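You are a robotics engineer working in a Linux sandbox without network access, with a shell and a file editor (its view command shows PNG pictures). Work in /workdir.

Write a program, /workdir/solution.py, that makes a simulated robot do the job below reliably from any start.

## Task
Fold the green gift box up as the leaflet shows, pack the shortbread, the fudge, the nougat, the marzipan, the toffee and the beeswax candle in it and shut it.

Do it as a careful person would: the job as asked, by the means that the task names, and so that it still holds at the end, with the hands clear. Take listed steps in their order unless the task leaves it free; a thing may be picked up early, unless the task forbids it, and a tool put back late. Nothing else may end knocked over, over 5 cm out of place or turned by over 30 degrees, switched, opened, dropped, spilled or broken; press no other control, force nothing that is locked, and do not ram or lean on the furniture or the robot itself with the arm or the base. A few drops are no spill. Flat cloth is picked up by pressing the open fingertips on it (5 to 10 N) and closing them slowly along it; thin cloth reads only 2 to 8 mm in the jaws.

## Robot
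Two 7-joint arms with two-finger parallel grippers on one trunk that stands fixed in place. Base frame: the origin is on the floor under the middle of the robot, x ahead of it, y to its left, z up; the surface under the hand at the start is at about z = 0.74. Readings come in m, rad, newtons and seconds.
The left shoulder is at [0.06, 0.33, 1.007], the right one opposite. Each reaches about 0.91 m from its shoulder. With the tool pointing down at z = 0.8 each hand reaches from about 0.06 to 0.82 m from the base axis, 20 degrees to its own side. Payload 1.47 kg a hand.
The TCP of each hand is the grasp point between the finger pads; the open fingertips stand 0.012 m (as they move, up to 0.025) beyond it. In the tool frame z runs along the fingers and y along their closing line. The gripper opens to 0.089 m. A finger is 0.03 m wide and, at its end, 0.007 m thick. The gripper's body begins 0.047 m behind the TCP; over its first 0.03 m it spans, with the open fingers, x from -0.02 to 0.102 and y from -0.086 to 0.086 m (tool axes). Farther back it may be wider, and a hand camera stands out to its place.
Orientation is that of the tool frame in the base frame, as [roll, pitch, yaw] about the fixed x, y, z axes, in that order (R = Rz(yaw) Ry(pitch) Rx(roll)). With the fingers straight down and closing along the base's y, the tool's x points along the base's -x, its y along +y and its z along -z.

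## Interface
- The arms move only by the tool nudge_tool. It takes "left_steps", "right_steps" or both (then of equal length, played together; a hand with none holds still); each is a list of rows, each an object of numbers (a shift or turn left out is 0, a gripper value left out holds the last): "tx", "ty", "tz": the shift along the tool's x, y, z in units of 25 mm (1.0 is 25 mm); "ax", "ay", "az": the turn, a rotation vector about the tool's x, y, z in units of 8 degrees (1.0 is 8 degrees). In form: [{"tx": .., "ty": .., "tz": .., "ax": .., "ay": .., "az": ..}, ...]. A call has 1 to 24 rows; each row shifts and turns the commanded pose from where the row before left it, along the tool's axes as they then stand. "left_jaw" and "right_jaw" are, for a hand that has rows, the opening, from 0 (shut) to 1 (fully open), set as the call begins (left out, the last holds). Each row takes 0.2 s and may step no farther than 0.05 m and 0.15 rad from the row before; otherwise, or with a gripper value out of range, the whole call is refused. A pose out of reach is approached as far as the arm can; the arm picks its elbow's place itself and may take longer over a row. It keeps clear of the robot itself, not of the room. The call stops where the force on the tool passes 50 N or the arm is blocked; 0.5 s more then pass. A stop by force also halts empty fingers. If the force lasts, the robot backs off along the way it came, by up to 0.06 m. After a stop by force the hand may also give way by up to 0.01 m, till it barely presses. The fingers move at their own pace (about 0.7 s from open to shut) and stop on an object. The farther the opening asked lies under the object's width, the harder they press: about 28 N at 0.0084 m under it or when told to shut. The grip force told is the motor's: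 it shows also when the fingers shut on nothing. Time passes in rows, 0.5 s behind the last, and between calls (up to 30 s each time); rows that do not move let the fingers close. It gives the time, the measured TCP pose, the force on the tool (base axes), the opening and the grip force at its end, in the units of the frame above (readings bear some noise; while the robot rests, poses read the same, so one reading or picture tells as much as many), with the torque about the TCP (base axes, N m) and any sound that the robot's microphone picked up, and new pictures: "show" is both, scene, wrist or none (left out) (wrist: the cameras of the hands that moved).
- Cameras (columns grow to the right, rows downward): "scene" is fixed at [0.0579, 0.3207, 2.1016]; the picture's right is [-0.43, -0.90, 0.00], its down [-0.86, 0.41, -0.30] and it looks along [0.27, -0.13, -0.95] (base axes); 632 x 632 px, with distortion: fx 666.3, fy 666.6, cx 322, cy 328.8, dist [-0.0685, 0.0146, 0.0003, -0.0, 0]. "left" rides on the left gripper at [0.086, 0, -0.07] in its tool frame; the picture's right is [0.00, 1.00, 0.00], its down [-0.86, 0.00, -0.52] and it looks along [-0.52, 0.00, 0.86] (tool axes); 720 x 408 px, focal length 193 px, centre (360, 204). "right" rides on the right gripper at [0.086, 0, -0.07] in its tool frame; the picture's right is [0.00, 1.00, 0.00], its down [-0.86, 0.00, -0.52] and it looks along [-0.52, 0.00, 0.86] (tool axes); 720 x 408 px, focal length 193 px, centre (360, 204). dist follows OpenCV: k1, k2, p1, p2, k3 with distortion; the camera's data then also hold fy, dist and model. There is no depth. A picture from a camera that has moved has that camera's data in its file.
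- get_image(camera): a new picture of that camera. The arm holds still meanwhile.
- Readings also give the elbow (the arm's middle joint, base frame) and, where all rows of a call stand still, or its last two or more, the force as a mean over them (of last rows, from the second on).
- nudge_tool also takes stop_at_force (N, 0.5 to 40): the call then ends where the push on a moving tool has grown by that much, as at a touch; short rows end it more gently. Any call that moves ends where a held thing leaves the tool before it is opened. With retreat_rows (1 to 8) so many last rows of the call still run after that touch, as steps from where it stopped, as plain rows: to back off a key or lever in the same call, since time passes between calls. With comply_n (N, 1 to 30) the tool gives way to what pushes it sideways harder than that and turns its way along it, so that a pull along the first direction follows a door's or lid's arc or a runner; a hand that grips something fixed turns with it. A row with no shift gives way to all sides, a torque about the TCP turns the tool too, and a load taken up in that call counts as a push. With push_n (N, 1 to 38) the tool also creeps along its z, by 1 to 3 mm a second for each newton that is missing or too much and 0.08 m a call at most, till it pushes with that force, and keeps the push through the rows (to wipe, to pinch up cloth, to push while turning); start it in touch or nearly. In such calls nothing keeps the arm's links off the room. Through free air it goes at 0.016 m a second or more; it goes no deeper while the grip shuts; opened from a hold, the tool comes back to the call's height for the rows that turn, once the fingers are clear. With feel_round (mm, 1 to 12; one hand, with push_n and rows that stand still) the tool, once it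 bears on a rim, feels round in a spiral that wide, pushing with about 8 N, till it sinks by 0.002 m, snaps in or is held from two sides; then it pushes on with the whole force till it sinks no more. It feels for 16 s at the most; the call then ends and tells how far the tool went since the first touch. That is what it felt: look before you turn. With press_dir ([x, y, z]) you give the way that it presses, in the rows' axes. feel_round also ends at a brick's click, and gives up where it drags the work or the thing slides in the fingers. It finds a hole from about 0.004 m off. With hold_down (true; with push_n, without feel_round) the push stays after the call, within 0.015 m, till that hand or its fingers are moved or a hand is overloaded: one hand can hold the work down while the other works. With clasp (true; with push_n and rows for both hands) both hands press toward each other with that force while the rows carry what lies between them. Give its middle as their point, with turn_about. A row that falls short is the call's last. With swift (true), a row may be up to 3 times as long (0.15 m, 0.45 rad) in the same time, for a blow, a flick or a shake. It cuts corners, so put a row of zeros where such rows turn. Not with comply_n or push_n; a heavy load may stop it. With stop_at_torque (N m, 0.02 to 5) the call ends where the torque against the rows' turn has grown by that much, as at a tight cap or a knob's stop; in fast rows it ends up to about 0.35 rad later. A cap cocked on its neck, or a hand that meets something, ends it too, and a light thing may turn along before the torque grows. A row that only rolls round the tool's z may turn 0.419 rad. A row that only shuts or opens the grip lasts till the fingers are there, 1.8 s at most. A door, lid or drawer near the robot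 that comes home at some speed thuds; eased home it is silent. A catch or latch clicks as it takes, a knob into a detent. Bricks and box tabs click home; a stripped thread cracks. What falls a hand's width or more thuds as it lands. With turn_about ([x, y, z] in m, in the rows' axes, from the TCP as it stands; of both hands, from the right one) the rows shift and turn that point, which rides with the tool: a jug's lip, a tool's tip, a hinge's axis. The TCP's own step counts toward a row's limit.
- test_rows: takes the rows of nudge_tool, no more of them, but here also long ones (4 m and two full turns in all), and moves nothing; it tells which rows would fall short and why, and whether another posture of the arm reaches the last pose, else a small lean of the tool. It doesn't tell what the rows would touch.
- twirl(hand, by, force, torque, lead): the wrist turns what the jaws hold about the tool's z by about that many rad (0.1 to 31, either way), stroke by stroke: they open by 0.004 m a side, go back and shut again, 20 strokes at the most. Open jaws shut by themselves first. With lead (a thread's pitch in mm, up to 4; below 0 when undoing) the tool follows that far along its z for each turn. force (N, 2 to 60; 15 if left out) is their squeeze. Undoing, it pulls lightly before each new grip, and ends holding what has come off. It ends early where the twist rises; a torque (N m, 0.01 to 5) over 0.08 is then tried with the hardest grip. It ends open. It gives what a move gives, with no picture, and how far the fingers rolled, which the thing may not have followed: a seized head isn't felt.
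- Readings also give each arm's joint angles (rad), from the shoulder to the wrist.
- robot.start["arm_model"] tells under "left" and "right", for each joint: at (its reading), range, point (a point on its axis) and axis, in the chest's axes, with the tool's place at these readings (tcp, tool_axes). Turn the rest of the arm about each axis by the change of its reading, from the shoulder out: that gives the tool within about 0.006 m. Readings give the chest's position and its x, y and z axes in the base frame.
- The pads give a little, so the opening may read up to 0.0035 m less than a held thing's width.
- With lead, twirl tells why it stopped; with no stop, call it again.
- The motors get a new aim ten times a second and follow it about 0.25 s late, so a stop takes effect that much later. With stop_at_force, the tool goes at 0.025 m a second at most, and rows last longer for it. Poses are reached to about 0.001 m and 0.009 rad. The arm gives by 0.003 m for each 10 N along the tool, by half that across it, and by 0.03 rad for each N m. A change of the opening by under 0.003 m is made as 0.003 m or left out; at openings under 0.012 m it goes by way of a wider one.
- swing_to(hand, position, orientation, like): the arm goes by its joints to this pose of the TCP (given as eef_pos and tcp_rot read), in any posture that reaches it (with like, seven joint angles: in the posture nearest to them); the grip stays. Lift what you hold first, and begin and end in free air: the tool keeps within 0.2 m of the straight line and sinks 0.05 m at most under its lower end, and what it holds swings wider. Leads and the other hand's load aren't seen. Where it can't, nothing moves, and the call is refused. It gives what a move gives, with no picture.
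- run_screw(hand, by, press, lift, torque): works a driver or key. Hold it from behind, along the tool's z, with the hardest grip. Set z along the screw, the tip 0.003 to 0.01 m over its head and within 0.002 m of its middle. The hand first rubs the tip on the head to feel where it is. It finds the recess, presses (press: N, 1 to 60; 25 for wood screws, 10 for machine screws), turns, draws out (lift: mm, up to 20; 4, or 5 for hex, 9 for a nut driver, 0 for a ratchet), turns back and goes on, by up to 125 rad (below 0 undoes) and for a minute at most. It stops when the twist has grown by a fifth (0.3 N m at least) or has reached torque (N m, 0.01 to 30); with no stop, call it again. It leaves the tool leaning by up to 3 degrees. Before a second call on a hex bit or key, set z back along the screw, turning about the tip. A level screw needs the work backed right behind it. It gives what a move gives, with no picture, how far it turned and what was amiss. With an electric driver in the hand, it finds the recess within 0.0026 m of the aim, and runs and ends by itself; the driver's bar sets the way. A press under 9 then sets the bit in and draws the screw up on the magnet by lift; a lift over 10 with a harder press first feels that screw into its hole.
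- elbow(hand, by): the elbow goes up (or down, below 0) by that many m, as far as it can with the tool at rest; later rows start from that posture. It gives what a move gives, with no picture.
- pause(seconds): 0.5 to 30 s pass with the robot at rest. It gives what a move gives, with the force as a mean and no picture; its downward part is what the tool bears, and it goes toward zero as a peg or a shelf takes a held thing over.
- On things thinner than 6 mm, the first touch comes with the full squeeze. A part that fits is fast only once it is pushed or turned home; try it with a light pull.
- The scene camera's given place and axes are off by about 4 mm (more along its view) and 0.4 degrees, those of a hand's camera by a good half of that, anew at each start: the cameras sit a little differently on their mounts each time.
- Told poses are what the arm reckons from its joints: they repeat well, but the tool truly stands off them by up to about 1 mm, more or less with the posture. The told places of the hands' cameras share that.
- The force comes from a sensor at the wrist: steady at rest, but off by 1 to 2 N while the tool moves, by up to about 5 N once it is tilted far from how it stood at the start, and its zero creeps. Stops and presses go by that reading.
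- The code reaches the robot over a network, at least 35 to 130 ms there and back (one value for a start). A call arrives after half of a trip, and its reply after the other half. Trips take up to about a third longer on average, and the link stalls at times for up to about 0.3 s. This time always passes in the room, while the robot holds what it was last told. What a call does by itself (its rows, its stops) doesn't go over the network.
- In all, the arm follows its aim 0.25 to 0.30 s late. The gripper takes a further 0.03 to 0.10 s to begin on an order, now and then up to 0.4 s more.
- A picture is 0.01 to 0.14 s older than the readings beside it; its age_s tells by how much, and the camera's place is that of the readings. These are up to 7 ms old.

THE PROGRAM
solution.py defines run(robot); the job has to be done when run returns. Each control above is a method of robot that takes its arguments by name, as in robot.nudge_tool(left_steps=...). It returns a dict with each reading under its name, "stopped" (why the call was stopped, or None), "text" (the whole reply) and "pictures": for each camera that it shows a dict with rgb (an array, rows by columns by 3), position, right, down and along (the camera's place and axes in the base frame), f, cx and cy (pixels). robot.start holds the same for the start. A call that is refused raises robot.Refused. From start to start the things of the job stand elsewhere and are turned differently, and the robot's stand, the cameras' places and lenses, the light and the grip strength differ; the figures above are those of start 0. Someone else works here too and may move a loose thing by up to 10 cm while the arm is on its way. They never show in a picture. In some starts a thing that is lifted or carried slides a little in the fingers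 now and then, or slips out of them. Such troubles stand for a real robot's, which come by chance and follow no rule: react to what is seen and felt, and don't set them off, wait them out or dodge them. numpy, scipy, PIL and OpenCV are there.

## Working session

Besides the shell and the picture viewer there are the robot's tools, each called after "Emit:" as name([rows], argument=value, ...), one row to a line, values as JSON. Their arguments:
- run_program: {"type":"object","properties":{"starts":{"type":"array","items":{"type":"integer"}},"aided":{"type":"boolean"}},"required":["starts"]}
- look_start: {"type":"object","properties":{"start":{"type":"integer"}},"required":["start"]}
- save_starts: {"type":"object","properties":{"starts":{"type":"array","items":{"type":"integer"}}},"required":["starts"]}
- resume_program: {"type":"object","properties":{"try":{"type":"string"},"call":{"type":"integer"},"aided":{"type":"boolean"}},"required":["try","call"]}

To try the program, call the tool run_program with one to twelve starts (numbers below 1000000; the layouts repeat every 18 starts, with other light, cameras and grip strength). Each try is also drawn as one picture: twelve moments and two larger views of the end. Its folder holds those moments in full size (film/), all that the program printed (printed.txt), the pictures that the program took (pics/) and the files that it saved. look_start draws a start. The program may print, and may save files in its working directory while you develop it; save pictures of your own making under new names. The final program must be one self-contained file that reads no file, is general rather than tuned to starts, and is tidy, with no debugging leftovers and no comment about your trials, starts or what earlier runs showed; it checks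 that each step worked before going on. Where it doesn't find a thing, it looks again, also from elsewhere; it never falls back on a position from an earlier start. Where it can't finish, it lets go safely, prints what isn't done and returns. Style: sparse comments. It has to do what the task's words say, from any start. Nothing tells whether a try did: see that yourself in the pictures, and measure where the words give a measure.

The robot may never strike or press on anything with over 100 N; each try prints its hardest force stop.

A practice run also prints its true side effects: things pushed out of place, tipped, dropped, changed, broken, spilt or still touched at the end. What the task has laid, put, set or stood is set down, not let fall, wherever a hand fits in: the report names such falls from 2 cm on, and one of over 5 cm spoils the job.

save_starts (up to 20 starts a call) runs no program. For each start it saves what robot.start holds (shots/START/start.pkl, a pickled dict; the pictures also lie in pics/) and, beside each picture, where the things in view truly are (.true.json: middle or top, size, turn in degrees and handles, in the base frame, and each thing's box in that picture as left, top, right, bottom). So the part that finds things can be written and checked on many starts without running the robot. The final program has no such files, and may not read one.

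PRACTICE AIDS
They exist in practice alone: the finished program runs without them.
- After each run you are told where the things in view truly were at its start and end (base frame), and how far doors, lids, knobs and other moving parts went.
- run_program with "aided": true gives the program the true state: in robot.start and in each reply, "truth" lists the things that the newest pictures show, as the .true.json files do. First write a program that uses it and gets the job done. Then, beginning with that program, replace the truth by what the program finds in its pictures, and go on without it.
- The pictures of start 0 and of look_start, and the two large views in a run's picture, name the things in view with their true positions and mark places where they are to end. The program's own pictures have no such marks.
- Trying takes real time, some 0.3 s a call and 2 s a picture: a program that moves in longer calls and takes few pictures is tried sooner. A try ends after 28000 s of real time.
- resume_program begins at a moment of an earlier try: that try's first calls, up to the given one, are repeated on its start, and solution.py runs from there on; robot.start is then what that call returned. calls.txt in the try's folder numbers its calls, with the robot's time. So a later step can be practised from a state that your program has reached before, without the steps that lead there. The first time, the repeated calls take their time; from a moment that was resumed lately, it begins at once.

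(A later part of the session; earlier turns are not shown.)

```bash
cd /workdir; cat src/c_rig.py; cat src/z_dev.py
```

```text
class Failed(Exception):
    """The job cannot be finished."""


class Stopped(Failed):
    """A step was broken off and may be tried again."""


def lowest(M, w=0):
    """The fingertip corner (tool frame) that lies lowest with the tool turned by M."""
    return V(-0.015 * np.clip(M[2, 0] * 20, -1, 1), -(w / 2 + 0.007) * np.clip(M[2, 1] * 20, -1, 1), tip_ext(w))


def raised(pose, dz):
    return pose[0] + dz * UP, pose[1]


def beside_gripper(pose, w, P):
    """How far points lie outside the gripper and its camera."""
    q = (P - pose[0]) @ pose[1]
    behind = tip_ext(w) - q[:, 2]
    thick = np.interp(behind, (0.03, 0.045, 0.075, 0.1), (0.015, 0.02, 0.02, 0.036))
    wide = w / 2 + np.interp(behind, (0, 0.03, 0.045, 0.07), (0.007, 0.01, 0.021, 0.055 - 0.13 * w))
    camera = np.linalg.norm(q - (0.09, 0, -0.072), axis=1) - 0.023
    return np.minimum(camera, np.max([np.abs(q[:, 0]) - thick, np.abs(q[:, 1]) - wide, -behind], 0))


class Hands:
    """Moves both arms through poses (position, rotation matrix) and finds free ways for them."""

    def __init__(self, robot):
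        self.robot, self.last = robot, robot.start
        self.arm = {h: Arm(robot.start, h) for h in (L, R)}
        self.cmd = {h: self.pose(h) for h in (L, R)}
        self.jaw = {h: self.width(h) for h in (L, R)}
        self.zero = {h: np.zeros(6) for h in (L, R)}
        self.fence = self.slopes = self.obstacles = self.yielding = self.carrying = None

    def pose(self, h):
        return np.array(self.last[h + '_eef_pos']), Rot.from_euler('xyz', self.last[h + '_tcp_rot']).as_matrix()

    def joints(self, h):
        return np.array(self.last[h + '_joint angles'])

    def width(self, h):
        return self.last[h + '_gripper_width']

    def wrench(self, h):
        return np.r_[self.last[h + '_ft_force'], self.last[h + '_torque']] - self.zero[h]

    def tare(self, h):
        self.zero[h] = self.zero[h] + self.wrench(h)

    def call(self, control, **args):
        self.last = getattr(self.robot, control)(**args)
        trace(self, control, args)  # DEV
        return self.last

    def wait(self, seconds):
        self.call('pause', seconds=seconds)

    def sync(self, h):
        """Work the commanded pose out from the measured one and the load."""
        p, M = self.pose(h)
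        w = self.wrench(h)
        d, r = self.arm[h].give(self.joints(h), w[:3], w[3:])
        self.cmd[h] = p - d, rotvec(-r) @ M

    def loaded(self, h, pose, force, point):
        """The command that holds the tool at pose while force acts on that point of it."""
        q = self.arm[h].ik(pose, self.joints(h))
        d, r = self.arm[h].give(self.joints(h) if q is None else q, force, np.cross(pose[1] @ point, force))
        return pose[0] - d, rotvec(-r) @ pose[1]

    def move(self, paths, step=0.04, jaw=None, **mode):
        """Lead the hands through lists of poses. Tells whether a touch that was felt for, or a lost load, ended the move."""
        seq, jaw = {h: [self.cmd[h]] for h in paths}, jaw or {}
        for i in range(max(map(len, paths.values()))):
            legs = {h: (seq[h][-1], P[min(i, len(P) - 1)]) for h, P in paths.items()}
            turns = {h: logrot(a[1].T @ b[1]) for h, (a, b) in legs.items()}
            n = int(np.ceil(max(max(np.linalg.norm(b[0] - a[0]) / step, np.linalg.norm(turns[h]) / 0.148, 1e-3)
                                for h, (a, b) in legs.items()) - 1e-6))
            for h, (a, b) in legs.items():
                seq[h] += [(a[0] + (b[0] - a[0]) * k / n, a[1] @ rotvec(turns[h] * k / n)) for k in range(1, n + 1)]
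        for h, S in seq.items():
            Q, state, total = self.follow(h, S, self.joints(h))[0], self.state(), len(S) - 1
            if Q and self.gap(h, Q, jaw.get(h, self.jaw[h]), state) < min(0, self.gap(h, Q[:1], self.jaw[h], state) - 0.002):
                raise Stopped('the arms would meet')
        for first in range(0, total, 24):
            end, args = min(total, first + 24), dict(mode)
            for h, S in seq.items():
                rows = [np.r_[a[1].T @ (b[0] - a[0]) / 0.025, logrot(a[1].T @ b[1]) / D(8)]
                        for a, b in zip(S[first:end], S[first + 1:end + 1])]
                args[h + '_steps'] = [dict(zip(('tx', 'ty', 'tz', 'ax', 'ay', 'az'), map(float, r))) for r in rows]
                if h in jaw:
                    self.jaw[h] = jaw[h]
                    args[h + '_jaw'] = float(np.clip(jaw[h] / WMAX, 0, 1))
                self.cmd[h] = S[end]
            stopped, meant = self.call('nudge_tool', **args)['stopped'], dict(self.cmd)
            stopped = stopped or 'out of reach' * ('out of reach' in self.last['text'])
            for h in (L, R):
                if stopped or ('push_n' in mode and h in seq):
                    self.sync(h)
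            if 'left the tool' in stopped and not self.carrying:
                # Card that lay between the fingers counts as a held thing.
                here = np.argmin([sum(np.linalg.norm(S[k][0] - self.cmd[h][0]) for h, S in seq.items()) for k in range(first, end)])
                return self.move({h: seq[h][first + here + 1:] if h in seq else [meant[h]] for h in (L, R)}, min(1.1 * step, 0.049), jaw)
            if 'left the tool' in stopped or (stopped and 'stop_at_force' in mode):
                return True
            if stopped:
                raise Stopped(stopped)
        return False

    def grip(self, h, w):
        self.move({h: [self.cmd[h]] * 3}, jaw={h: w})

    def shifted(self, h, d):
        return self.cmd[h][0] + d, self.cmd[h][1]

    def swing(self, h, pose):
        try:
            self.call('swing_to', hand=h, position=pose[0].tolist(), like=self.arm[h].solve(pose).tolist(),
                      orientation=Rot.from_matrix(pose[1]).as_euler('xyz').tolist())
        except self.robot.Refused:
            return False
        self.cmd[h] = self.pose(h) if self.last['stopped'] else pose
        return not self.last['stopped']

    def straighten(self, h):
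        """Bring an elbow that has drifted back up, if there is room for that."""
        q, goal, w = self.joints(h), self.arm[h].solve(self.cmd[h]), self.jaw[h]
        if not -0.3 < q[2] < 1 and goal is not None and self.arm[h].slack(goal) > 0.1:
            Q = np.linspace(q, goal, 9)
            body = self.body(h, Q, w)
            if self.room(body, fingers=True) > 1 and self.gap(h, Q, w, self.state()) > 0.02 and body[1][:, 2].min() > TABLE + 0.07:
                note('straighten', h, q.round(2))  # DEV
                self.swing(h, self.cmd[h])

    def state(self):
        return {h: (self.joints(h), self.cmd[h], self.jaw[h]) for h in (L, R)}

    def follow(self, h, poses, q):
        """The joint angles along a list of poses, and how safely the arm gets through them (1: well)."""
        arm, Q = self.arm[h], []
        for pose in poses:
            q = arm.ik(pose, q)
            if q is None:
                return None, -9
            Q.append(q)
        return Q, min(min(arm.slack(q) / 0.12, (abs(q[5]) - 0.05) / 0.2) for q in Q)

    def body(self, h, Q, w):
        return tuple(np.concatenate(x) for x in zip(*(self.arm[h].capsules(q, w) for q in Q)))

    def gap(self, h, Q, w, state):
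        q, _, wide = state[OTHER[h]]
        return segment_gaps(self.body(h, Q, w), self.body(OTHER[h], [q], wide)).min()

    def room(self, body, fingers=False, folding=False):
        """How clear (1: well) an arm stays of the leaning stands behind the fence, and of the work that it isn't folding."""
        P, r = np.vstack([body[0], body[1], (body[0] + body[1]) / 2]), np.tile(body[2], 3)
        high, slope = P[:, 2] - TABLE, np.interp(P[:, 1] - r, self.fence[:, 1], self.slopes)
        before = (self.back(P[:, 1]) + slope * np.minimum(high, STAND) - P[:, 0]) / np.hypot(1, slope)
        before = np.where(high > STAND, np.hypot(np.maximum(before, 0), high - STAND), before)
        low = ((body[2] > 0.02) | fingers) & (np.minimum(body[0], body[1])[:, 2] - body[2] < self.obstacles[0][:, 2].max() + 0.03)
        work = (segment_gaps([x[low] for x in body], self.obstacles) + folding * self.yielding).min(initial=1)
        return min((before - r).min() + 0.002, work) / 0.008

    def back(self, y):
        return np.interp(y, self.fence[:, 1], self.fence[:, 0])

    def glance(self, h, poses, w, **how):
        """A quick rating of some poses by themselves, and the room that the arm takes up in them."""
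        q = self.arm[h].solve(poses[0], self.joints(h))
        Q, score = (None, -9) if q is None else self.follow(h, poses, q)
        if score <= 0:
            return score, None
        body = self.body(h, Q, w)
        return min(score, self.room(body, **how), 1), body

    def rate(self, h, poses, w, state, beat=0, **how):
        """How safe a path is (1: well clear of everything), and the state after it."""
        Q, score = self.follow(h, poses, state[h][0])
        if score <= beat:
            return score, None
        score = min(score, 1, self.gap(h, Q, w, state) / 0.022, self.room(self.body(h, Q, w), **how))
        return score, {**state, h: (Q[-1], poses[-1], w)}

    def legs(self, start, goal, floor):
        """The straight ways between two poses, turning either way round, with the fingertips above floor and a load level."""
        (la, ca), (lb, cb) = split(start[1]), split(goal[1])
        a, b = (np.maximum(p + M @ TIP, V(-9, -9, TABLE + floor)) for p, M in (start, goal))
        short = (cb - ca + 180) % 360 - 180
        for turn in (short, short - np.copysign(360, short)):
            n = int(np.ceil(max(np.linalg.norm(b - a) / 0.04, np.hypot(D(turn), np.linalg.norm(lb - la)) / 0.142, 1)))
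            spin, poses = turn if self.carrying else 0, []
            for t in np.linspace(0, 1, n + 1):
                M = rotvec(rot(UP, t * spin) @ ((1 - t) * la + t * rot(UP, -spin) @ lb)) @ ori(ca + t * turn)
                poses.append((a + t * (b - a) - M @ TIP, M))
            yield poses

    def park(self, h):
        return V(0.36, 0.53 if h == L else -0.25, 0.95), ori(70 if h == L else -40)

    def route(self, h, goal, w, state):
        """The best free way to a pose: its score, its poses and the state after it."""
        start = state[h][1]
        mid = (start[0] + goal[0]) / 2
        away = V(-0.04, 0.08 if h == L else -0.08, 0.03)
        vias = [(mid + d, M) for d in (away, 2 * away, V(0.06, away[1], 0.06)) for M in (goal[1], start[1])]
        best, clear = (0, None, None), max(0.085, self.obstacles[0][:, 2].max() - TABLE + 0.025)
        for via, floor in product([None] + vias + [self.park(h)], (0.072, clear) if self.carrying else (clear, 0.075)):
            if via is None:
                ways = self.legs(start, goal, floor)
            else:
                ways = (a + b for a in self.legs(start, via, floor) for b in self.legs(via, goal, floor))
            for way in ways:
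                score, after = self.rate(h, way[1:] + [goal], w, state, best[0], fingers=floor < clear)
                if score > best[0] + 0.05:
                    best = score, way + [goal], after
                if best[0] >= 0.7:
                    return best
        return best

    def plan(self, goals, lifting=None, stay=None):
        """Free ways for a list of (hand, pose, jaw), in either order. Unless it is to stay, a hand may first make way."""
        other = OTHER[goals[0][0]]
        orders = [goals, goals[::-1]][:len(goals)] + [[(other, self.park(other), self.jaw[other])] + goals] * (other != stay)
        best, now = (0, None, None), self.state()
        if lifting:
            pose = raised(self.pose(lifting), 0.06)
            now[lifting] = self.arm[lifting].ik(pose, now[lifting][0]), pose, 0
        for order in orders:
            state, total, moves = now, 1, []
            for h, goal, w in order:
                score, way, state = self.route(h, goal, w, state)
                total = min(total, score)
                moves.append((h, way, w))
                if total <= best[0]:
                    break
            if total > best[0] + 0.05:
                best = total, moves, state
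            if best[0] >= 0.7:
                break
        return best

    def travel(self, moves):
        """Go along planned ways. Returns False if a carried thing was lost."""
        for h, way, w in moves:
            if self.move({h: way + way[-1:]}, step=0.045, jaw={h: w}):
                return False
            (p, M), goal = self.pose(h), way[-1]
            if np.linalg.norm(p - goal[0]) > 0.002 or np.linalg.norm(logrot(M @ goal[1].T)) > 0.015:
                note('resync', np.round((p - goal[0]) * 1000, 1), np.round(logrot(M @ goal[1].T), 3))  # DEV
                self.cmd[h] = p, M
                self.move({h: [goal] * 2})
            self.tare(h)
        return True


import pickle, time
np.set_printoptions(precision=3, suppress=True, linewidth=200)
_f = open('log.txt', 'w')
_h = open('hist.pkl', 'wb')
TRUTH, CALLS, FRESH = {}, [0], set()
NAMES = {'left side': 'near side', 'right side': 'far side', 'left front ear': 'near front ear', 'right front ear': 'far front ear',
         'left back ear': 'near back ear', 'right back ear': 'far back ear', 'left lid wing': 'near wing', 'right lid wing': 'far wing', 'lid flap': 'tuck'}
SNAP = True


def note(*a):
    _f.write(' '.join(str(x) for x in a) + '\n'); _f.flush()


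def keep(*a):
    pickle.dump(a, _h); _h.flush()


def learn(o):
    for t in o.get('truth', []) or []:
        n = t['name'][15:] if 'now' in t else t['name']
        TRUTH[NAMES.get(n, n)] = t; FRESH.add(NAMES.get(n, n))


def trace(g, control, args):
    o = g.last; CALLS[0] += 1; FRESH.clear()
    for l in o['text'].split('\n'):
        if l.strip() and not l.startswith(('clock', 'left_', 'right_', 'chest', 'stopped in', 'left joints', 'right joints')) and 'stops so far' not in l: note('   |', l[:220])
    if o['stopped']: note('   stopped:', o['stopped'][:150])
    keep('call', CALLS[0], control, {k: v for k, v in args.items() if 'steps' not in k}, {k: v for k, v in o.items() if k not in ('pictures', 'text', 'truth')})
    gap = segment_gaps(*[g.arm[h].capsules(g.joints(h), g.width(h)) for h in (L, R)]).min()
    if gap < 0.008: note(f'   GAP {gap:.3f}')


def short(n):
    return n if ' ' not in n else ''.join(w[0] for w in n.split()) + ('g' if 'wing' in n else '')


def angles():
    return ' '.join(f"{short(n)}={t['now']:.0f}" for n, t in sorted(TRUTH.items()) if n in FRESH and 'now' in t and abs(t['now']) > 0.5)


def _pictures(s, hands=(L, R)):
    views = []
    for h in hands:
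        o = s.robot.get_image(camera=h); CALLS[0] += 1; learn(o); views += s.eyes.views(o)
        views[-1].number = CALLS[0]
    return views


def cams(views):
    return [(v.hand, getattr(v, 'number', 0), {k: x for k, x in v.picture.items() if k != 'rgb'}) for v in views]


def _rep(s, h, tag='', point=TIP, snap=False):
    if snap and SNAP and TRUTH and not DRY(s):
        views = s.pictures([R if h == R or tag in ('pushed', 'cradle', 'down') else L])
        keep('snap', CALLS[0], tag, cams(views), s.box.state.copy(), dict(TRUTH), set(FRESH), dict(s.eyes.mount), s.eyes.gain)
    note(f"#{CALLS[0]} {tag} t={s.g.last['clock']} {h[0]} p={np.round(s.at(h, point) * 1000, 1)} F={np.round(s.force(h), 1)} ", angles())


def DRY(s):
    return getattr(s.robot, 'dry', False) is True


def true_state(s):
    x = s.box.state.copy(); b = TRUTH['green gift box']
    for n in s.box.names:
        if n in FRESH and (s.box[n] or abs(TRUTH[n]['now']) > 3): x[s.box.slot(n)] = TRUTH[n]['now']
    x[:3] = *b['centre'][:2], b['yaw']
    if b['tilt'] > 5:
        x[:2] -= HALF_V * (1 - np.cos(D(b['tilt']))) * az(b['yaw'] + 90)[:2]
        x[s.box.slot('base')] = b['tilt']; x[s.box.slot('back wall')] = 0
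    return x


def _seen(s, folded, views, state=None):
    if DRY(s): return None
    st = s.box.state if state is None else state
    keep('see', CALLS[0], folded, cams(views), s.box.state.copy(), dict(TRUTH), set(FRESH), dict(s.eyes.mount), s.eyes.gain)
    keep('job', CALLS[0], {n: tuple(t) for n, t in s.things.items()}, s.held, (s.g.fence, s.g.slopes), dict(s.g.cmd), dict(s.g.jaw), dict(s.g.zero), st)
    text = f"#{CALLS[0]} see {folded} t={s.g.last['clock']} agree={s.eyes.agreement(st, views).sum(1).round()} d={((st - s.box.state)[:3] * (1000, 1000, 1)).round(1)}"
    if not TRUTH:
        note(text, ' '.join(f'{short(n)}={st[s.box.slot(n)]:.0f}' for n in s.box.names if st[s.box.slot(n)]))
        return state
    x = true_state(s); e = st - x
    note(text, 'err', (e[:3] * (1000, 1000, 1)).round(1), ' '.join(f'{short(n)}={x[i]:.0f}' + (f'({e[i]:+.0f})' if abs(e[i]) > 3 else '') + '?' * (n not in FRESH and n != 'base') for n in s.box.names for i in [s.box.slot(n)] if st[i] or x[i]))


def _spotted(s, name, views, sighting):
    if DRY(s): return
    keep('spot', CALLS[0], name, cams(views), s.box.state.copy(), dict(TRUTH), set(FRESH), dict(s.eyes.mount), s.eyes.gain, tuple(sighting))
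    text = f'#{CALLS[0]} spot{len(views)} {name.split()[-1]} {sighting.score:.2f} local {(s.local(sighting.middle) * 1000).round(1)} {sighting.yaw}' + ' SIDE' * (sighting.size != THINGS[name])
    if name in FRESH:
        t = TRUTH[name]; text += f" err {((sighting.middle[:2] - t['centre'][:2]) * 1000).round(1)} {(sighting.yaw - t['yaw'] + 90) % 180 - 90:.0f} tilt {t['tilt']} z {t['foot_top_z']}"
    note(text)


Bench.rep, Bench.seen, Bench.pictures, Bench.spotted = _rep, _seen, _pictures, _spotted
```

```bash
cd /workdir; cat src/a_kin.py src/b_eyes.py; cat b.sh; ls dev runs | head -120; cat dev/sum.sh
```

```text
from collections import namedtuple
from contextlib import suppress
from itertools import product

import cv2
import numpy as np
from scipy.spatial.transform import Rotation as Rot

L, R = 'left', 'right'
OTHER = {L: R, R: L}
D = np.radians
WMAX = 0.0888
GIVE = np.array([0.62, 0.84, 1.3, 1.25, 1.5, 2.3, 0.8]) * 1e-3


def V(*a):
    return np.array(a, float)


def unit(v):
    return v / np.linalg.norm(v)


def rotvec(v):
    return cv2.Rodrigues(np.asarray(v, float))[0]


def logrot(M):
    return Rot.from_matrix(M).as_rotvec()


def rot(axis, deg):
    return rotvec(unit(np.asarray(axis, float)) * D(deg))


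def az(deg):
    return V(np.cos(D(deg)), np.sin(D(deg)), 0)


UP = V(0, 0, 1)


def ori(cam, lean=0, to=0):
    """Fingers down, the camera towards azimuth cam, the wrist leaning towards azimuth to."""
    return rot(az(to + 90), lean) @ rot(UP, cam - 180) @ np.diag([-1., 1, -1])


def split(M):
    """An orientation as the lean's rotation vector and the camera's azimuth."""
    axis = np.cross(UP, -M[:, 2])
    lean = axis / (np.linalg.norm(axis) + 1e-12) * np.arccos(np.clip(-M[2, 2], -1, 1))
    x = rotvec(-lean) @ M[:, 0]
    return lean, np.degrees(np.arctan2(x[1], x[0]))


def tip_ext(w):
    return 0.055 * np.cos(np.arcsin((w / 2 - 0.009) / 0.055)) - 0.0299


TIP = V(0, 0, tip_ext(0))


def segment_gaps(a, b):
    """Gaps between two sets of capsules (start, end, radius)."""
    p, d1, q, d2 = a[0][:, None], (a[1] - a[0])[:, None], b[0][None], (b[1] - b[0])[None]
    r = p - q
    A, E, B = (d1 * d1).sum(-1) + 1e-12, (d2 * d2).sum(-1) + 1e-12, (d1 * d2).sum(-1)
    C, F = (d1 * r).sum(-1), (d2 * r).sum(-1)
    s = np.clip((B * F - C * E) / (A * E - B * B + 1e-15), 0, 1)
    t = np.clip((B * s + F) / E, 0, 1)
    s = np.clip((B * t - C) / A, 0, 1)
    return np.linalg.norm(r + s[..., None] * d1 - t[..., None] * d2, axis=-1) - a[2][:, None] - b[2][None]


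class Arm:
    def __init__(self, start, hand):
        m = start['arm_model'][hand]
        C, o = np.array(start['chest axes']).T, np.array(start['chest position'])
        self.side = 1 if hand == R else -1
        self.q0, self.lim = np.array(m['at']), np.array(m['range'])
        self.pt = np.array(m['point']) @ C.T + o
        self.ax = np.array([unit(C @ a) for a in m['axis']])
        self.K = np.array([np.cross(np.eye(3), a) for a in self.ax])
        self.KK = self.K @ self.K
        self.p0 = C @ np.array(m['tcp']) + o
        self.R0 = Rot.from_matrix(C @ np.array(m['tool_axes']).T).as_matrix()

    def fk(self, q):
        d = (q - self.q0)[:, None, None]
        turn = np.eye(3) + np.sin(d) * self.K + (1 - np.cos(d)) * self.KK
        M, t, P, A = np.eye(3), np.zeros(3), np.empty((7, 3)), np.empty((7, 3))
        for i in range(7):
            P[i], A[i] = M @ self.pt[i] + t, M @ self.ax[i]
            M = M @ turn[i]
            t = P[i] - M @ self.pt[i]
        return M @ self.p0 + t, M @ self.R0, P, A

    def ik(self, pose, q, swivel=None, rounds=30):
        q = np.array(q, float)
        for _ in range(rounds):
            p, M, P, A = self.fk(q)
            e = np.concatenate([pose[0] - p, 0.3 * cv2.Rodrigues(pose[1] @ M.T)[0][:, 0]])
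            J = np.vstack([np.cross(A, p - P).T, 0.3 * A.T])
            if swivel is not None:
                J, e = np.vstack([J, 0.3 * np.eye(7)[2]]), np.append(e, 0.3 * (swivel - q[2]))
            if e @ e < 1e-8:
                return q
            d = J.T @ np.linalg.solve(J @ J.T + 1e-4 * np.eye(len(e)), e)
            q += d * min(1, 0.4 / np.abs(d).max())
        return None

    def slack(self, q):
        """Least angle left to a joint limit or to the stretched elbow."""
        return min((q - self.lim[:, 0]).min(), (self.lim[:, 1] - q).min(), q[3] - 0.62)

    def solve(self, pose, q=None):
        """Joint angles for a pose: with the elbow up, or else as reached from q."""
        d = pose[0] - 0.2 * pose[1][:, 2] - self.pt[1]
        if q is None:
            bearing = np.arctan2(d[1], d[0])
            q = self.ik(pose, [self.side * bearing, 0.3, 0, 1.8, 0, 1.0, self.side * (bearing - D(split(pose[1])[1]))], 0)
        else:
            q = self.ik(pose, q + self.side * np.eye(7)[6] * D(split(self.fk(q)[1])[1] - split(pose[1])[1]))
        if q is not None:
            q[6] = (q[6] + np.pi) % (2 * np.pi) - np.pi
        return q

    def give(self, q, force, torque):
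        p, M, P, A = self.fk(q)
        J, z = np.vstack([np.cross(A, p - P).T, A.T]), M[:, 2]
        d = J @ (GIVE * (J.T @ np.r_[force, torque]))
        return d[:3] + 0.00017 * force + 0.00011 * z * (z @ force), d[3:] + 0.029 * torque

    def capsules(self, q, w):
        p, M, P, A = self.fk(q)
        sh, el, wr, fl, z = P[1], P[3], P[5], P[6], M[:, 2]
        up, fore, s2, s4, s6 = (self.side * A[i] for i in (2, 4, 1, 3, 5))
        C = [(sh - 0.25 * UP, sh, 0.06), (sh, sh + 0.075 * s2, 0.057),
             (sh + 0.07 * s2, sh + 0.07 * s2 + 0.13 * up, 0.055), (sh + 0.14 * up, el, 0.06),
             (el - 0.07 * s4, el + 0.01 * s4, 0.055), (el - 0.07 * s4, wr - 0.24 * fore - 0.05 * s4, 0.052),
             (wr - 0.3 * fore, wr - 0.15 * fore, 0.048), (wr - 0.15 * fore, wr - 0.08 * fore - 0.05 * s6, 0.04),
             (wr - 0.08 * fore - 0.05 * s6, wr - 0.055 * s6, 0.037), (wr - 0.055 * s6, wr + 0.005 * s6, 0.045),
             (wr, fl - 0.097 * z, 0.046), (fl - 0.105 * z, fl - 0.01 * z, 0.043)]
        e = tip_ext(w)
        T = [((0.035, 0, -0.125), (0.09, 0, -0.075), 0.011), ((0.09, 0, -0.072), (0.09, 0, -0.072), 0.021),
             ((-0.033, 0, -0.115), (-0.033, 0, -0.09), 0.024)]
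        for s in (-1, 1):
            knuckle = (0, s * (0.042 + 0.37 * w), -0.047 - 0.1 * w)
            T += [((0, s * 0.018, -0.125), (0, s * 0.028, -0.077), 0.034), ((0, s * 0.035, -0.075), knuckle, 0.013),
                  (knuckle, (0, s * (w / 2 + 0.008), e - 0.045), 0.013)]
            T += [((x, s * (w / 2 + 0.005), e - 0.045), (x, s * (w / 2 + 0.003), e - 0.006), 0.006) for x in (-0.009, 0.009)]
        a, b, r = (np.array(x) for x in zip(*C))
        ta, tb, tr = (np.array(x) for x in zip(*T))
        return np.vstack([a, p + ta @ M.T]), np.vstack([b, p + tb @ M.T]), np.r_[r, tr]


TABLE = 0.74
STAND = 0.27
CARD = 0.003
HALF_U, HALF_V = 0.0965, 0.0768
THINGS = {'shortbread': (0.058, 0.036, 0.02), 'fudge': (0.056, 0.03, 0.02), 'nougat': (0.058, 0.026, 0.02),
          'marzipan': (0.052, 0.028, 0.019), 'toffee': (0.043, 0.043, 0.019), 'beeswax candle': (0.038, 0.038, 0.021)}
# The least brightness, then rows of saturation, lowest hue and highest hue.
COLOURS = {'shortbread': (0.3, (0, -90, 270), (0.07, -90, 270), (0.12, 25, 90), (0.4, 36, 52)),
           'fudge': (0.15, (0.15, 5, 24), (1, 0, 9)),
           'nougat': (0.15, (0.15, 175, 230), (0.9, 175, 230)),
           'marzipan': (0.15, (0.12, -35, 18), (0.3, -28, 11), (0.45, -22, 3), (0.7, -12, 2)),
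           'toffee': (0.05, (0.25, 18, 27.5), (0.7, 15, 26), (1, 8, 25)),
           'beeswax candle': (0.15, (0.4, 42, 70), (0.75, 35, 60), (1, 26, 52))}


def radial(out, deg):
    return az(out) * np.cos(D(deg)) + UP * np.sin(D(deg))


class Thing(namedtuple('Thing', 'score middle yaw size')):
    """A sighting: how sure it is (up to 1), the middle of the foot, the yaw, and the size as the thing lies."""

    @property
    def round(self):
        return self.size[0] == self.size[1]

    def beside(self, P):
        """How far points lie outside the footprint."""
        q = np.abs((P - self.middle) @ rot(UP, self.yaw))[..., :2]
        return np.linalg.norm(q, axis=-1) - self.size[0] / 2 if self.round else (q - V(*self.size[:2]) / 2).max(-1)

    def outline(self):
        half = V(*self.size) / 2
        ring = np.clip([az(a) * (half[0] if self.round else 0.04) for a in range(0, 360, 10)], -half, half)
        return self.middle + ring @ rot(UP, self.yaw).T + self.size[2] * UP

    def near(self, other, gap):
        turn = 0 if self.round else (self.yaw - other.yaw + 90) % 180 - 90
        return self.size == other.size and np.linalg.norm(self.middle - other.middle) < gap and abs(turn) < 12


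def blank():
    """The flat blank's panels in the box's frame: name -> (parent, outline); the first edge is the crease."""
    band = lambda u, v0, v1, u1=None: [(-u, v0), (u, v0), (u1 or u, v1), (-(u1 or u), v1)]
    panels = {'base': (None, band(HALF_U, HALF_V, -HALF_V)),
              'front wall': ('base', band(HALF_U, -HALF_V, -0.1247)),
              'wall top': ('front wall', band(0.0935, -0.1247, -0.1316)),
              'inner wall': ('wall top', band(0.0935, -0.1316, -0.1785, 0.092)),
              'back wall': (None, band(HALF_U, HALF_V, 0.125)),
              'lid': ('back wall', band(0.0925, 0.125, 0.269)),
              'tuck': ('lid', band(0.088, 0.269, 0.31, 0.076))}
    for s, end in ((-1, 'near'), (1, 'far')):
        for name, parent, outline in (
                ('side', 'base', [(HALF_U, -0.0733), (HALF_U, 0.0733), (0.1455, 0.0733), (0.1455, -0.0733)]),
                ('front ear', end + ' side', [(0.0985, -0.0733), (0.1435, -0.0733), (0.1435, -0.1135), (0.1335, -0.1335), (0.0985, -0.1335)]),
                ('back ear', end + ' side', [(0.0985, 0.0733), (0.1435, 0.0733), (0.1435, 0.11), (0.1335, 0.13), (0.0985, 0.13)]),
                ('wing', 'lid', [(0.0925, 0.131), (0.0925, 0.262), (0.1325, 0.248), (0.1325, 0.176), (0.1205, 0.156), (0.1055, 0.139)])):
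            panels[f'{end} {name}'] = parent, [(s * u, v) for u, v in outline]
    return panels


class Box:
    """The box as hinged panels. Its state is x, y, yaw and the angle of each crease (degrees)."""

    def __init__(self):
        panels = blank()
        self.names = list(panels)
        self.parent = [self.names.index(p) if p else -1 for p, _ in panels.values()]
        self.faces = np.tile(V([0, 0, 1, -CARD], [0, 0, -1, 0]), (len(panels), 4, 1))
        self.crease, rim = [], []
        for k, (_, outline) in enumerate(panels.values()):
            C = np.c_[outline, np.full(len(outline), CARD / 2)]
            for e, (a, b) in enumerate(zip(C, np.roll(C, -1, 0))):
                out = unit(np.cross(b - a, UP))
                out *= np.sign(out @ (a - C.mean(0)))
                self.faces[k, e] = *out, -out @ a
                if e == 0:
                    self.crease.append((a, np.cross(UP, out)))
                n = round(np.linalg.norm(b - a) / 0.007)
                rim += [(k, e, a + (b - a) * (i + 0.5) / n + z * UP, out) for i in range(n) for z in (-CARD / 2, CARD / 2)]
        self.panel, side, self.rim, self.out = (np.array(x) for x in zip(*rim))
        joined = (self.faces @ np.c_[self.rim + 0.001 * self.out, np.ones(len(side))].T < 1e-9).all(1).any(0)
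        votes = np.zeros(self.faces.shape[:2])
        np.add.at(votes, (self.panel, side), joined - 0.5)
        self.green = votes >= 0
        self.state = np.zeros(3 + len(panels))

    def slot(self, name):
        return 3 + self.names.index(name)

    def __getitem__(self, name):
        return self.state[self.slot(name)]

    def __setitem__(self, name, angle):
        self.state[self.slot(name)] = angle

    def hangs_on(self, name):
        """For each point of the outline, whether it moves with that crease."""
        moves = []
        for own, parent in zip(self.names, self.parent):
            moves.append(own == name or (parent >= 0 and moves[parent]))
        return np.array(moves)[self.panel[1::2]]

    def spread(self, angle):
        """How far the state may be off: by angle for the creases that have been folded."""
        return np.r_[0.02, 0.02, 5, angle * (self.state[3:] != 0)]

    def frames(self, state):
        F = {-1: (rot(UP, state[2]), V(state[0], state[1], TABLE))}
        for k, (point, axis) in enumerate(self.crease):
            (M, t), turn = F[self.parent[k]], rotvec(axis * D(state[3 + k]))
            F[k] = M @ turn, t + M @ (point - turn @ point)
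        return tuple(np.array(x)[1:] for x in zip(*F.values()))

    def place(self, frames, panel, P):
        return np.einsum('nij,nj->ni', frames[0][panel], P) + frames[1][panel]

    def outline(self):
        return self.place(self.frames(self.state), self.panel[1::2], self.rim[1::2])

    def cast(self, frames, view, pixel):
        """Whether these pixels show green card, and the depth at which they meet the box."""
        M, t = frames
        normals = self.faces[..., :3] @ M.transpose(0, 2, 1)
        above = np.einsum('kej,kj->ke', normals, view.position - t) + self.faces[..., 3]
        slope = np.float32(normals) @ np.float32(view.rays(pixel).T) + 1e-12
        far = np.float32(-above[..., None]) / slope
        entry = np.where(slope < 0, far, 0)
        depth = entry.max(1)
        depth[(depth <= 0) | (depth > np.where(slope > 0, far, 9).min(1))] = 9
        k, i = depth.argmin(0), np.arange(len(pixel))
        return self.green[k, entry[k, :, i].argmax(1)] & (depth[k, i] < 9), depth[k, i]

    def edges(self, state, view):
        """The rim points that should show as an edge from green to brown: panel, place, pixel, normal, depth."""
        frames = self.frames(state)
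        pixel, depth = view.project(self.place(frames, self.panel, self.rim))
        along = view.project(self.place(frames, self.panel, self.rim + 0.001 * np.cross(self.out, UP)))[0] - pixel
        normal = along[:, ::-1] * (1, -1) / (np.linalg.norm(along, axis=1)[:, None] + 1e-9)
        i = np.flatnonzero(view.sees(pixel, depth))
        (a, near), (b, far) = (self.cast(frames, view, pixel[i] + s * normal[i]) for s in (-0.1, 0.1))
        normal[i[b]] *= -1
        i = i[(a != b) & (np.abs(np.minimum(near, far) - depth[i]) < 0.003)]
        i = i[self.cast(frames, view, pixel[i] - 2.2 * normal[i])[0] & ~self.cast(frames, view, pixel[i] + 2 * normal[i])[0]]
        return self.panel[i], self.rim[i], pixel[i], normal[i], depth[i]


class View:
    """A hand camera's picture. Its tint is above 0 on green card and below 0 on wood and cut edges."""

    def __init__(self, hand, picture, mount, gain):
        self.hand, self.picture, self.f = hand, picture, picture['f']
        self.middle = V(picture['cx'], picture['cy']) - 0.5
        self.rgb = cv2.GaussianBlur(np.float32(picture['rgb'] * gain), (0, 0), 0.6)
        red, green = self.rgb[..., 0], self.rgb[..., 1]
        self.tint = (green - red) / (green + red + 20)
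        hue, self.saturation, self.value = cv2.split(cv2.cvtColor(self.rgb / 255, cv2.COLOR_RGB2HSV))
        self.hue = (hue + 90) % 360 - 90
        brown = (np.abs(hue - 30) < 12) & (np.abs(self.saturation - 0.54) < 0.2) & (self.value > 0.15)
        self.cast = np.median(np.append(hue[brown & (self.value > 0.35)], 30)) - 30
        self.wood = brown & (np.abs(hue - self.cast - 32.5) < 6)
        self.ground = self.wood | ((np.abs(hue - self.cast - 125) < 40) & (self.tint > 0.06))
        self.set_mount(mount)

    def likeness(self, name):
        """1 where a thing's colour shows, -1 on the table and the card, about 0 on all else."""
        dark, (s, low, high) = COLOURS[name][0], np.array(COLOURS[name][1:]).T
        hue = self.hue - self.cast * (self.hue > 15)
        own = (hue > np.interp(self.saturation, s, low, 360, 360)) & (hue < np.interp(self.saturation, s, high)) & (self.value > dark)
        glare = (self.value > 0.45) * np.minimum(0.6, 3 * cv2.blur(np.float32(own), (31, 31)))
        return np.float32(np.select([own, self.ground, self.saturation * self.value > 0.2], [1, -1, -0.6], glare))

    def clear(self, P):
        """Whether the table or the card shows through these points."""
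        return self.at(cv2.erode(np.float32(self.ground), np.ones((3, 3))), P) > 0.5

    def set_mount(self, mount):
        axes = Rot.from_matrix(np.array([self.picture[k] for k in ('right', 'down', 'along')]).T).as_matrix()
        self.position, self.axes = self.picture['position'] + axes @ mount[:3], axes @ rotvec(mount[3:])

    def project(self, P):
        d = (P - self.position) @ self.axes
        return self.middle + self.f * d[..., :2] / np.maximum(d[..., 2:], 0.005), d[..., 2]

    def rays(self, pixel):
        return np.c_[(pixel - self.middle) / self.f, np.ones(len(pixel))] @ self.axes.T

    def sees(self, pixel, depth):
        return (depth > 0.02) & (pixel > 3).all(-1) & (pixel < np.array(self.tint.shape[::-1]) - 4).all(-1)

    def sample(self, image, pixel):
        pixel = np.float32(np.clip(pixel, -9, 9999))
        return cv2.remap(image, pixel[..., 0], pixel[..., 1], cv2.INTER_LINEAR)

    def at(self, image, P):
        pixel, depth = self.project(P)
        return self.sample(image, np.where(depth[..., None] > 0.02, pixel, -9))

    def find_edges(self, pixel, normal, reach):
        """How far along each normal the nearest edge from green to brown lies, and whether the place is in plain view."""
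        if not len(pixel):
            return np.zeros(0), np.zeros(0, bool)
        s = np.arange(-reach - 3, reach + 4)
        T = self.sample(self.tint, pixel[:, None] + s[:, None] * normal[:, None])
        a, b = T[:, 2:-3] - 0.04, T[:, 3:-2] - 0.04
        edge = (a > 0) & (b <= 0) & (T[:, :-5] > 0.11) & (np.minimum(np.minimum(T[:, 3:-2], T[:, 4:-1]), T[:, 5:]) < -0.045)
        where = np.where(edge, s[2:-3] + a / np.maximum(a - b, 1e-6), 99)
        plain = T[:, [reach, reach + 6]]
        return where[np.arange(len(T)), np.abs(where).argmin(1)], ((plain > 0.1) | (plain < -0.06)).all(1)


class Eyes:
    def __init__(self, start):
        self.box, self.mount, self.gain = Box(), {}, {}
        for h in (L, R):
            # The gripper's white housing fills the bottom middle of its camera's picture.
            rgb = start['pictures'][h]['rgb']
            rows, columns = rgb.shape[:2]
            white = np.median(rgb[-rows // 11:, columns // 3:-columns // 3], (0, 1)) + 1
            self.mount[h], self.gain[h] = np.zeros(6), np.clip(white[1] / white * (1.01, 1, 0.98), 0.88, 1.12)

    def views(self, reply):
        return [View(h, p, self.mount[h], self.gain[h]) for h, p in reply['pictures'].items() if h in self.mount]

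    def agreement(self, state, views):
        """For each panel, how many edge points are seen where the state has them, and how many are missed."""
        count = np.zeros((2, len(self.box.names)))
        for view in views:
            panel, _, pixel, normal, depth = self.box.edges(state, view)
            off, plain = view.find_edges(pixel, normal, 8)
            near = np.exp(-(off / (1.3 + 0.0012 * view.f / depth)) ** 4)
            count += [np.bincount(panel, w, count.shape[1]) for w in (near, plain * (1 - near))]
        return count

    def score(self, state, views):
        return self.agreement(state, views).sum(1) @ (1, -1)

    def fits(self, state, views, odds=2):
        seen, missed = self.agreement(state, views).sum(1)
        return seen > odds * max(20, missed)

    def track(self, state, views, folded):
        """Fit a state to the views; the folded creases may stand at any angle that card can rest at."""
        state = self.fit(state, views, self.box.spread(4))
        for name in folded:
            trials = np.tile(state, (52, 1))
            trials[1:, self.box.slot(name)] = np.linspace(-45 if 'ear' in name else 0.1, 107, 51)
            best = max(trials, key=lambda s: self.score(s, views) - min(0.4 * np.abs(s - state).sum(), 8))
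            if (best != state).any():
                state = self.fit(best, views, self.box.spread(3))
        return state

    def fit(self, start, views, spread, calibrate=False, reaches=(0.012, 0.009, 0.006, 0.004, 0.003, 0.002, 0.002)):
        """The state near start that best fits the edges seen; with calibrate, the camera mounts are fitted too."""
        box, n = self.box, len(start)
        x = np.r_[start, self.mount[L], self.mount[R]]
        prior = np.r_[start, np.zeros(12)]
        sigma = np.r_[spread, np.tile([0.002] * 3 + [0.004] * 3, 2) * calibrate]
        free = np.flatnonzero(sigma)

        def mounted(x):
            for view in views * calibrate:
                view.set_mount(x[n:n + 6] if view.hand == L else x[n + 6:])
            return box.frames(x)

        def across(x):
            frames = mounted(x)
            return np.concatenate([(v.project(box.place(frames, e[0], e[1]))[0] * e[3]).sum(1) for v, e in zip(views, edges)])

        for reach in reaches:
            edges = [box.edges(x, view) for view in views]
            off = np.concatenate([v.find_edges(e[2], e[3], 20)[0] for v, e in zip(views, edges)])
            zoom = np.concatenate([v.f / e[4] for v, e in zip(views, edges)])
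            weight = np.maximum(0, 1 - (off / (1.5 + reach * zoom)) ** 2) / (0.8 + 0.001 * zoom)
            now = across(x)
            J = np.array([across(x + 0.01 * sigma[i] * np.eye(len(x))[i]) - now for i in free]).T * 100 * weight[:, None]
            pull = (prior - x)[free] / sigma[free]
            x[free] += sigma[free] * np.linalg.solve(J.T @ J + np.eye(len(free)), J.T @ (weight * off) + pull)
            mounted(x)
        self.mount = {L: x[n:n + 6], R: x[n + 6:]}
        return x[:n]

    def search(self, views, span, turn):
        """The place, within span and turn of the present one, where the box covers the most green and the least wood."""
        box, proofs = self.box, []
        for view in views:
            tint = view.tint[::15, ::15].T
            proof = np.float32(tint > 0.1) - (tint < -0.05)
            proofs.append((view, 15 * np.argwhere(proof), proof[proof != 0]))

        def cover(state):
            frames = box.frames(state)
            return sum(proof @ box.cast(frames, view, pixel)[0] for view, pixel, proof in proofs)

        state, step = box.state, V(0.035, 0.035, 11)
        ticks = [range(-n, n + 1) for n in np.int32(np.round((span, span, turn) / step))]
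        for _ in range(8):
            state = max((np.r_[state[:3] + step * k, state[3:]] for k in product(*ticks)), key=cover)
            step, ticks = 0.65 * step, [(0, -1, 1)] * 3
        return state

    def back_line(self, views, things):
        """Points on the line where the free table ends behind the box."""
        x0, y0 = self.box.state[:2]
        xs, ys = x0 + np.arange(0, 0.4, 0.004), y0 + np.arange(-0.56, 0.26, 0.004)
        P = np.stack(np.meshgrid(xs, ys, TABLE), -1)[:, :, 0]
        free = np.uint8(np.any([v.at(np.float32(v.wood), P) > 0.5 for v in views], 0))
        corners = np.int32((self.box.outline()[:, :2] - (xs[0], ys[0])) / 0.004)
        cv2.fillConvexPoly(free, cv2.convexHull(corners), 1)
        for thing in things.values():
            free[np.linalg.norm(P - thing.middle, axis=-1) < 0.042] = 1
        free[:, :10] = 1
        free = cv2.morphologyEx(cv2.morphologyEx(free, cv2.MORPH_CLOSE, np.ones((7, 3))), cv2.MORPH_OPEN, np.ones((17, 1)))
        labels = cv2.connectedComponents(free, connectivity=4)[1]
        ends = np.where(labels == labels[0, 0], xs, 0).max(1)
        return np.c_[ends, ys][::3]

    def find(self, name, views, near, span):
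        """The best sighting of a thing within span of a place; it may lie flat or on its side."""
        (length, width, height), found = THINGS[name], []
        proofs = [(view, view.likeness(name)) for view in views]
        for size in ((length, width, height), (length, height, width)):
            thing = self.match(size, proofs, near, span, 0.001 if span < 0.06 else 0.003)
            found.append(thing if span < 0.06 else self.match(size, proofs, thing.middle, 0.008, 0.001))
        return found[1] if found[1].score > max(0.7, found[0].score + 0.04) else found[0]

    def match(self, size, proofs, near, span, cell):
        """What has a thing's colour both at its foot and at its top is its footprint."""
        n, m = round(0.042 / cell), round((span + 0.042) / cell)
        ticks = np.arange(-m, m + 1) * cell
        P = near + np.stack(np.meshgrid(ticks, ticks, 0), -1)[:, :, 0]
        top = P + size[2] * UP
        proof = sum(np.minimum(view.at(image, P), view.at(image, top)) for view, image in proofs)
        seen = sum(view.sees(*view.project(top)) for view, _ in proofs)
        lettering = cv2.getStructuringElement(cv2.MORPH_ELLIPSE, (round(0.009 / cell),) * 2)
        proof, found = cv2.morphologyEx(np.float32(proof / np.maximum(seen, 1)), cv2.MORPH_CLOSE, lettering), []
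        for yaw in np.arange(0, 180, 2000 * cell) if size[0] > size[1] else [0]:
            out = Thing(0, P[n, n], yaw, size).beside(P[:2 * n + 1, :2 * n + 1])
            inner = np.clip(0.5 - out / cell, 0, 1)
            ring = np.clip(0.5 - (out - 0.006) / cell, 0, 1) - inner
            _, score, _, (j, i) = cv2.minMaxLoc(cv2.matchTemplate(proof, np.float32(inner / inner.sum() - ring / ring.sum()) / 2, cv2.TM_CCORR))
            found.append(Thing(score, P[i + n, j + n], yaw, size))
        return max(found, key=lambda thing: thing.score)
cd /workdir; cat src/a_kin.py src/b_eyes.py src/c_rig.py src/d_bench.py src/e_job.py src/z_dev.py "$@" > solution.py
dev:
data.py
dbg3.py
e1.py
e10.py
e11.py
e12.py
e13.py
e14.py
e15.py
e16.py
e17.py
e18.py
e19.py
e2.py
e20.py
e21.py
e22.py
e23.py
e24.py
e3.py
e4.py
e5.py
e6.py
e7.py
e8.py
e9.py
ed.py
fake.py
fence.py
fitc.py
fold3.py
kin.py
kin3.py
lib.py
lib0.py
lib1.py
lib2.py
mont.py
off.py
ov.py
pic.py
rig3.py
sum.sh
t1.py
t2.py
t3.py
t4.py
tcarve.py
tcol.py
tfind.py
tgeo.py
tsearch.py
tsee.py
tspot.py
vis.py
why.py
why2.py
why3.py

runs:
003_start14
004_start16
005_start16
006_start16
007_start16
008_start17
009_start17
010_start17
011_start17
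012_start17
013_start17
014_start10
014_start17
014_start4
015_start10
015_start17
015_start3
015_start7
016_start17
016_start3
016_start8
017_start16
018_start1
018_start3
018_start5
018_start7
019_start3
019_start5
019_start7
020_start3
020_start5
020_start7
021_start5
022_start3
022_start5
022_start7
023_start3
023_start5
024_start3
024_start5
025_start3
026_start3
027_start3
028_start3
029_start3
030_start3
031_start3
032_start3
033_start3
034_start3
035_start3
036_start3
037_start3
038_start1
038_start12
038_start13
038_start3
038_start7
038_start8
for d in runs/$1_start*; do echo "== $d $(grep -c RETRY $d/log.txt) retries"; awk '/^STEP/{s=$0} /RETRY|FAILED|stopped:|GAP/{print "  " substr(s,6,40) " :: " substr($0,1,110)}' $d/log.txt | uniq -c; done
```

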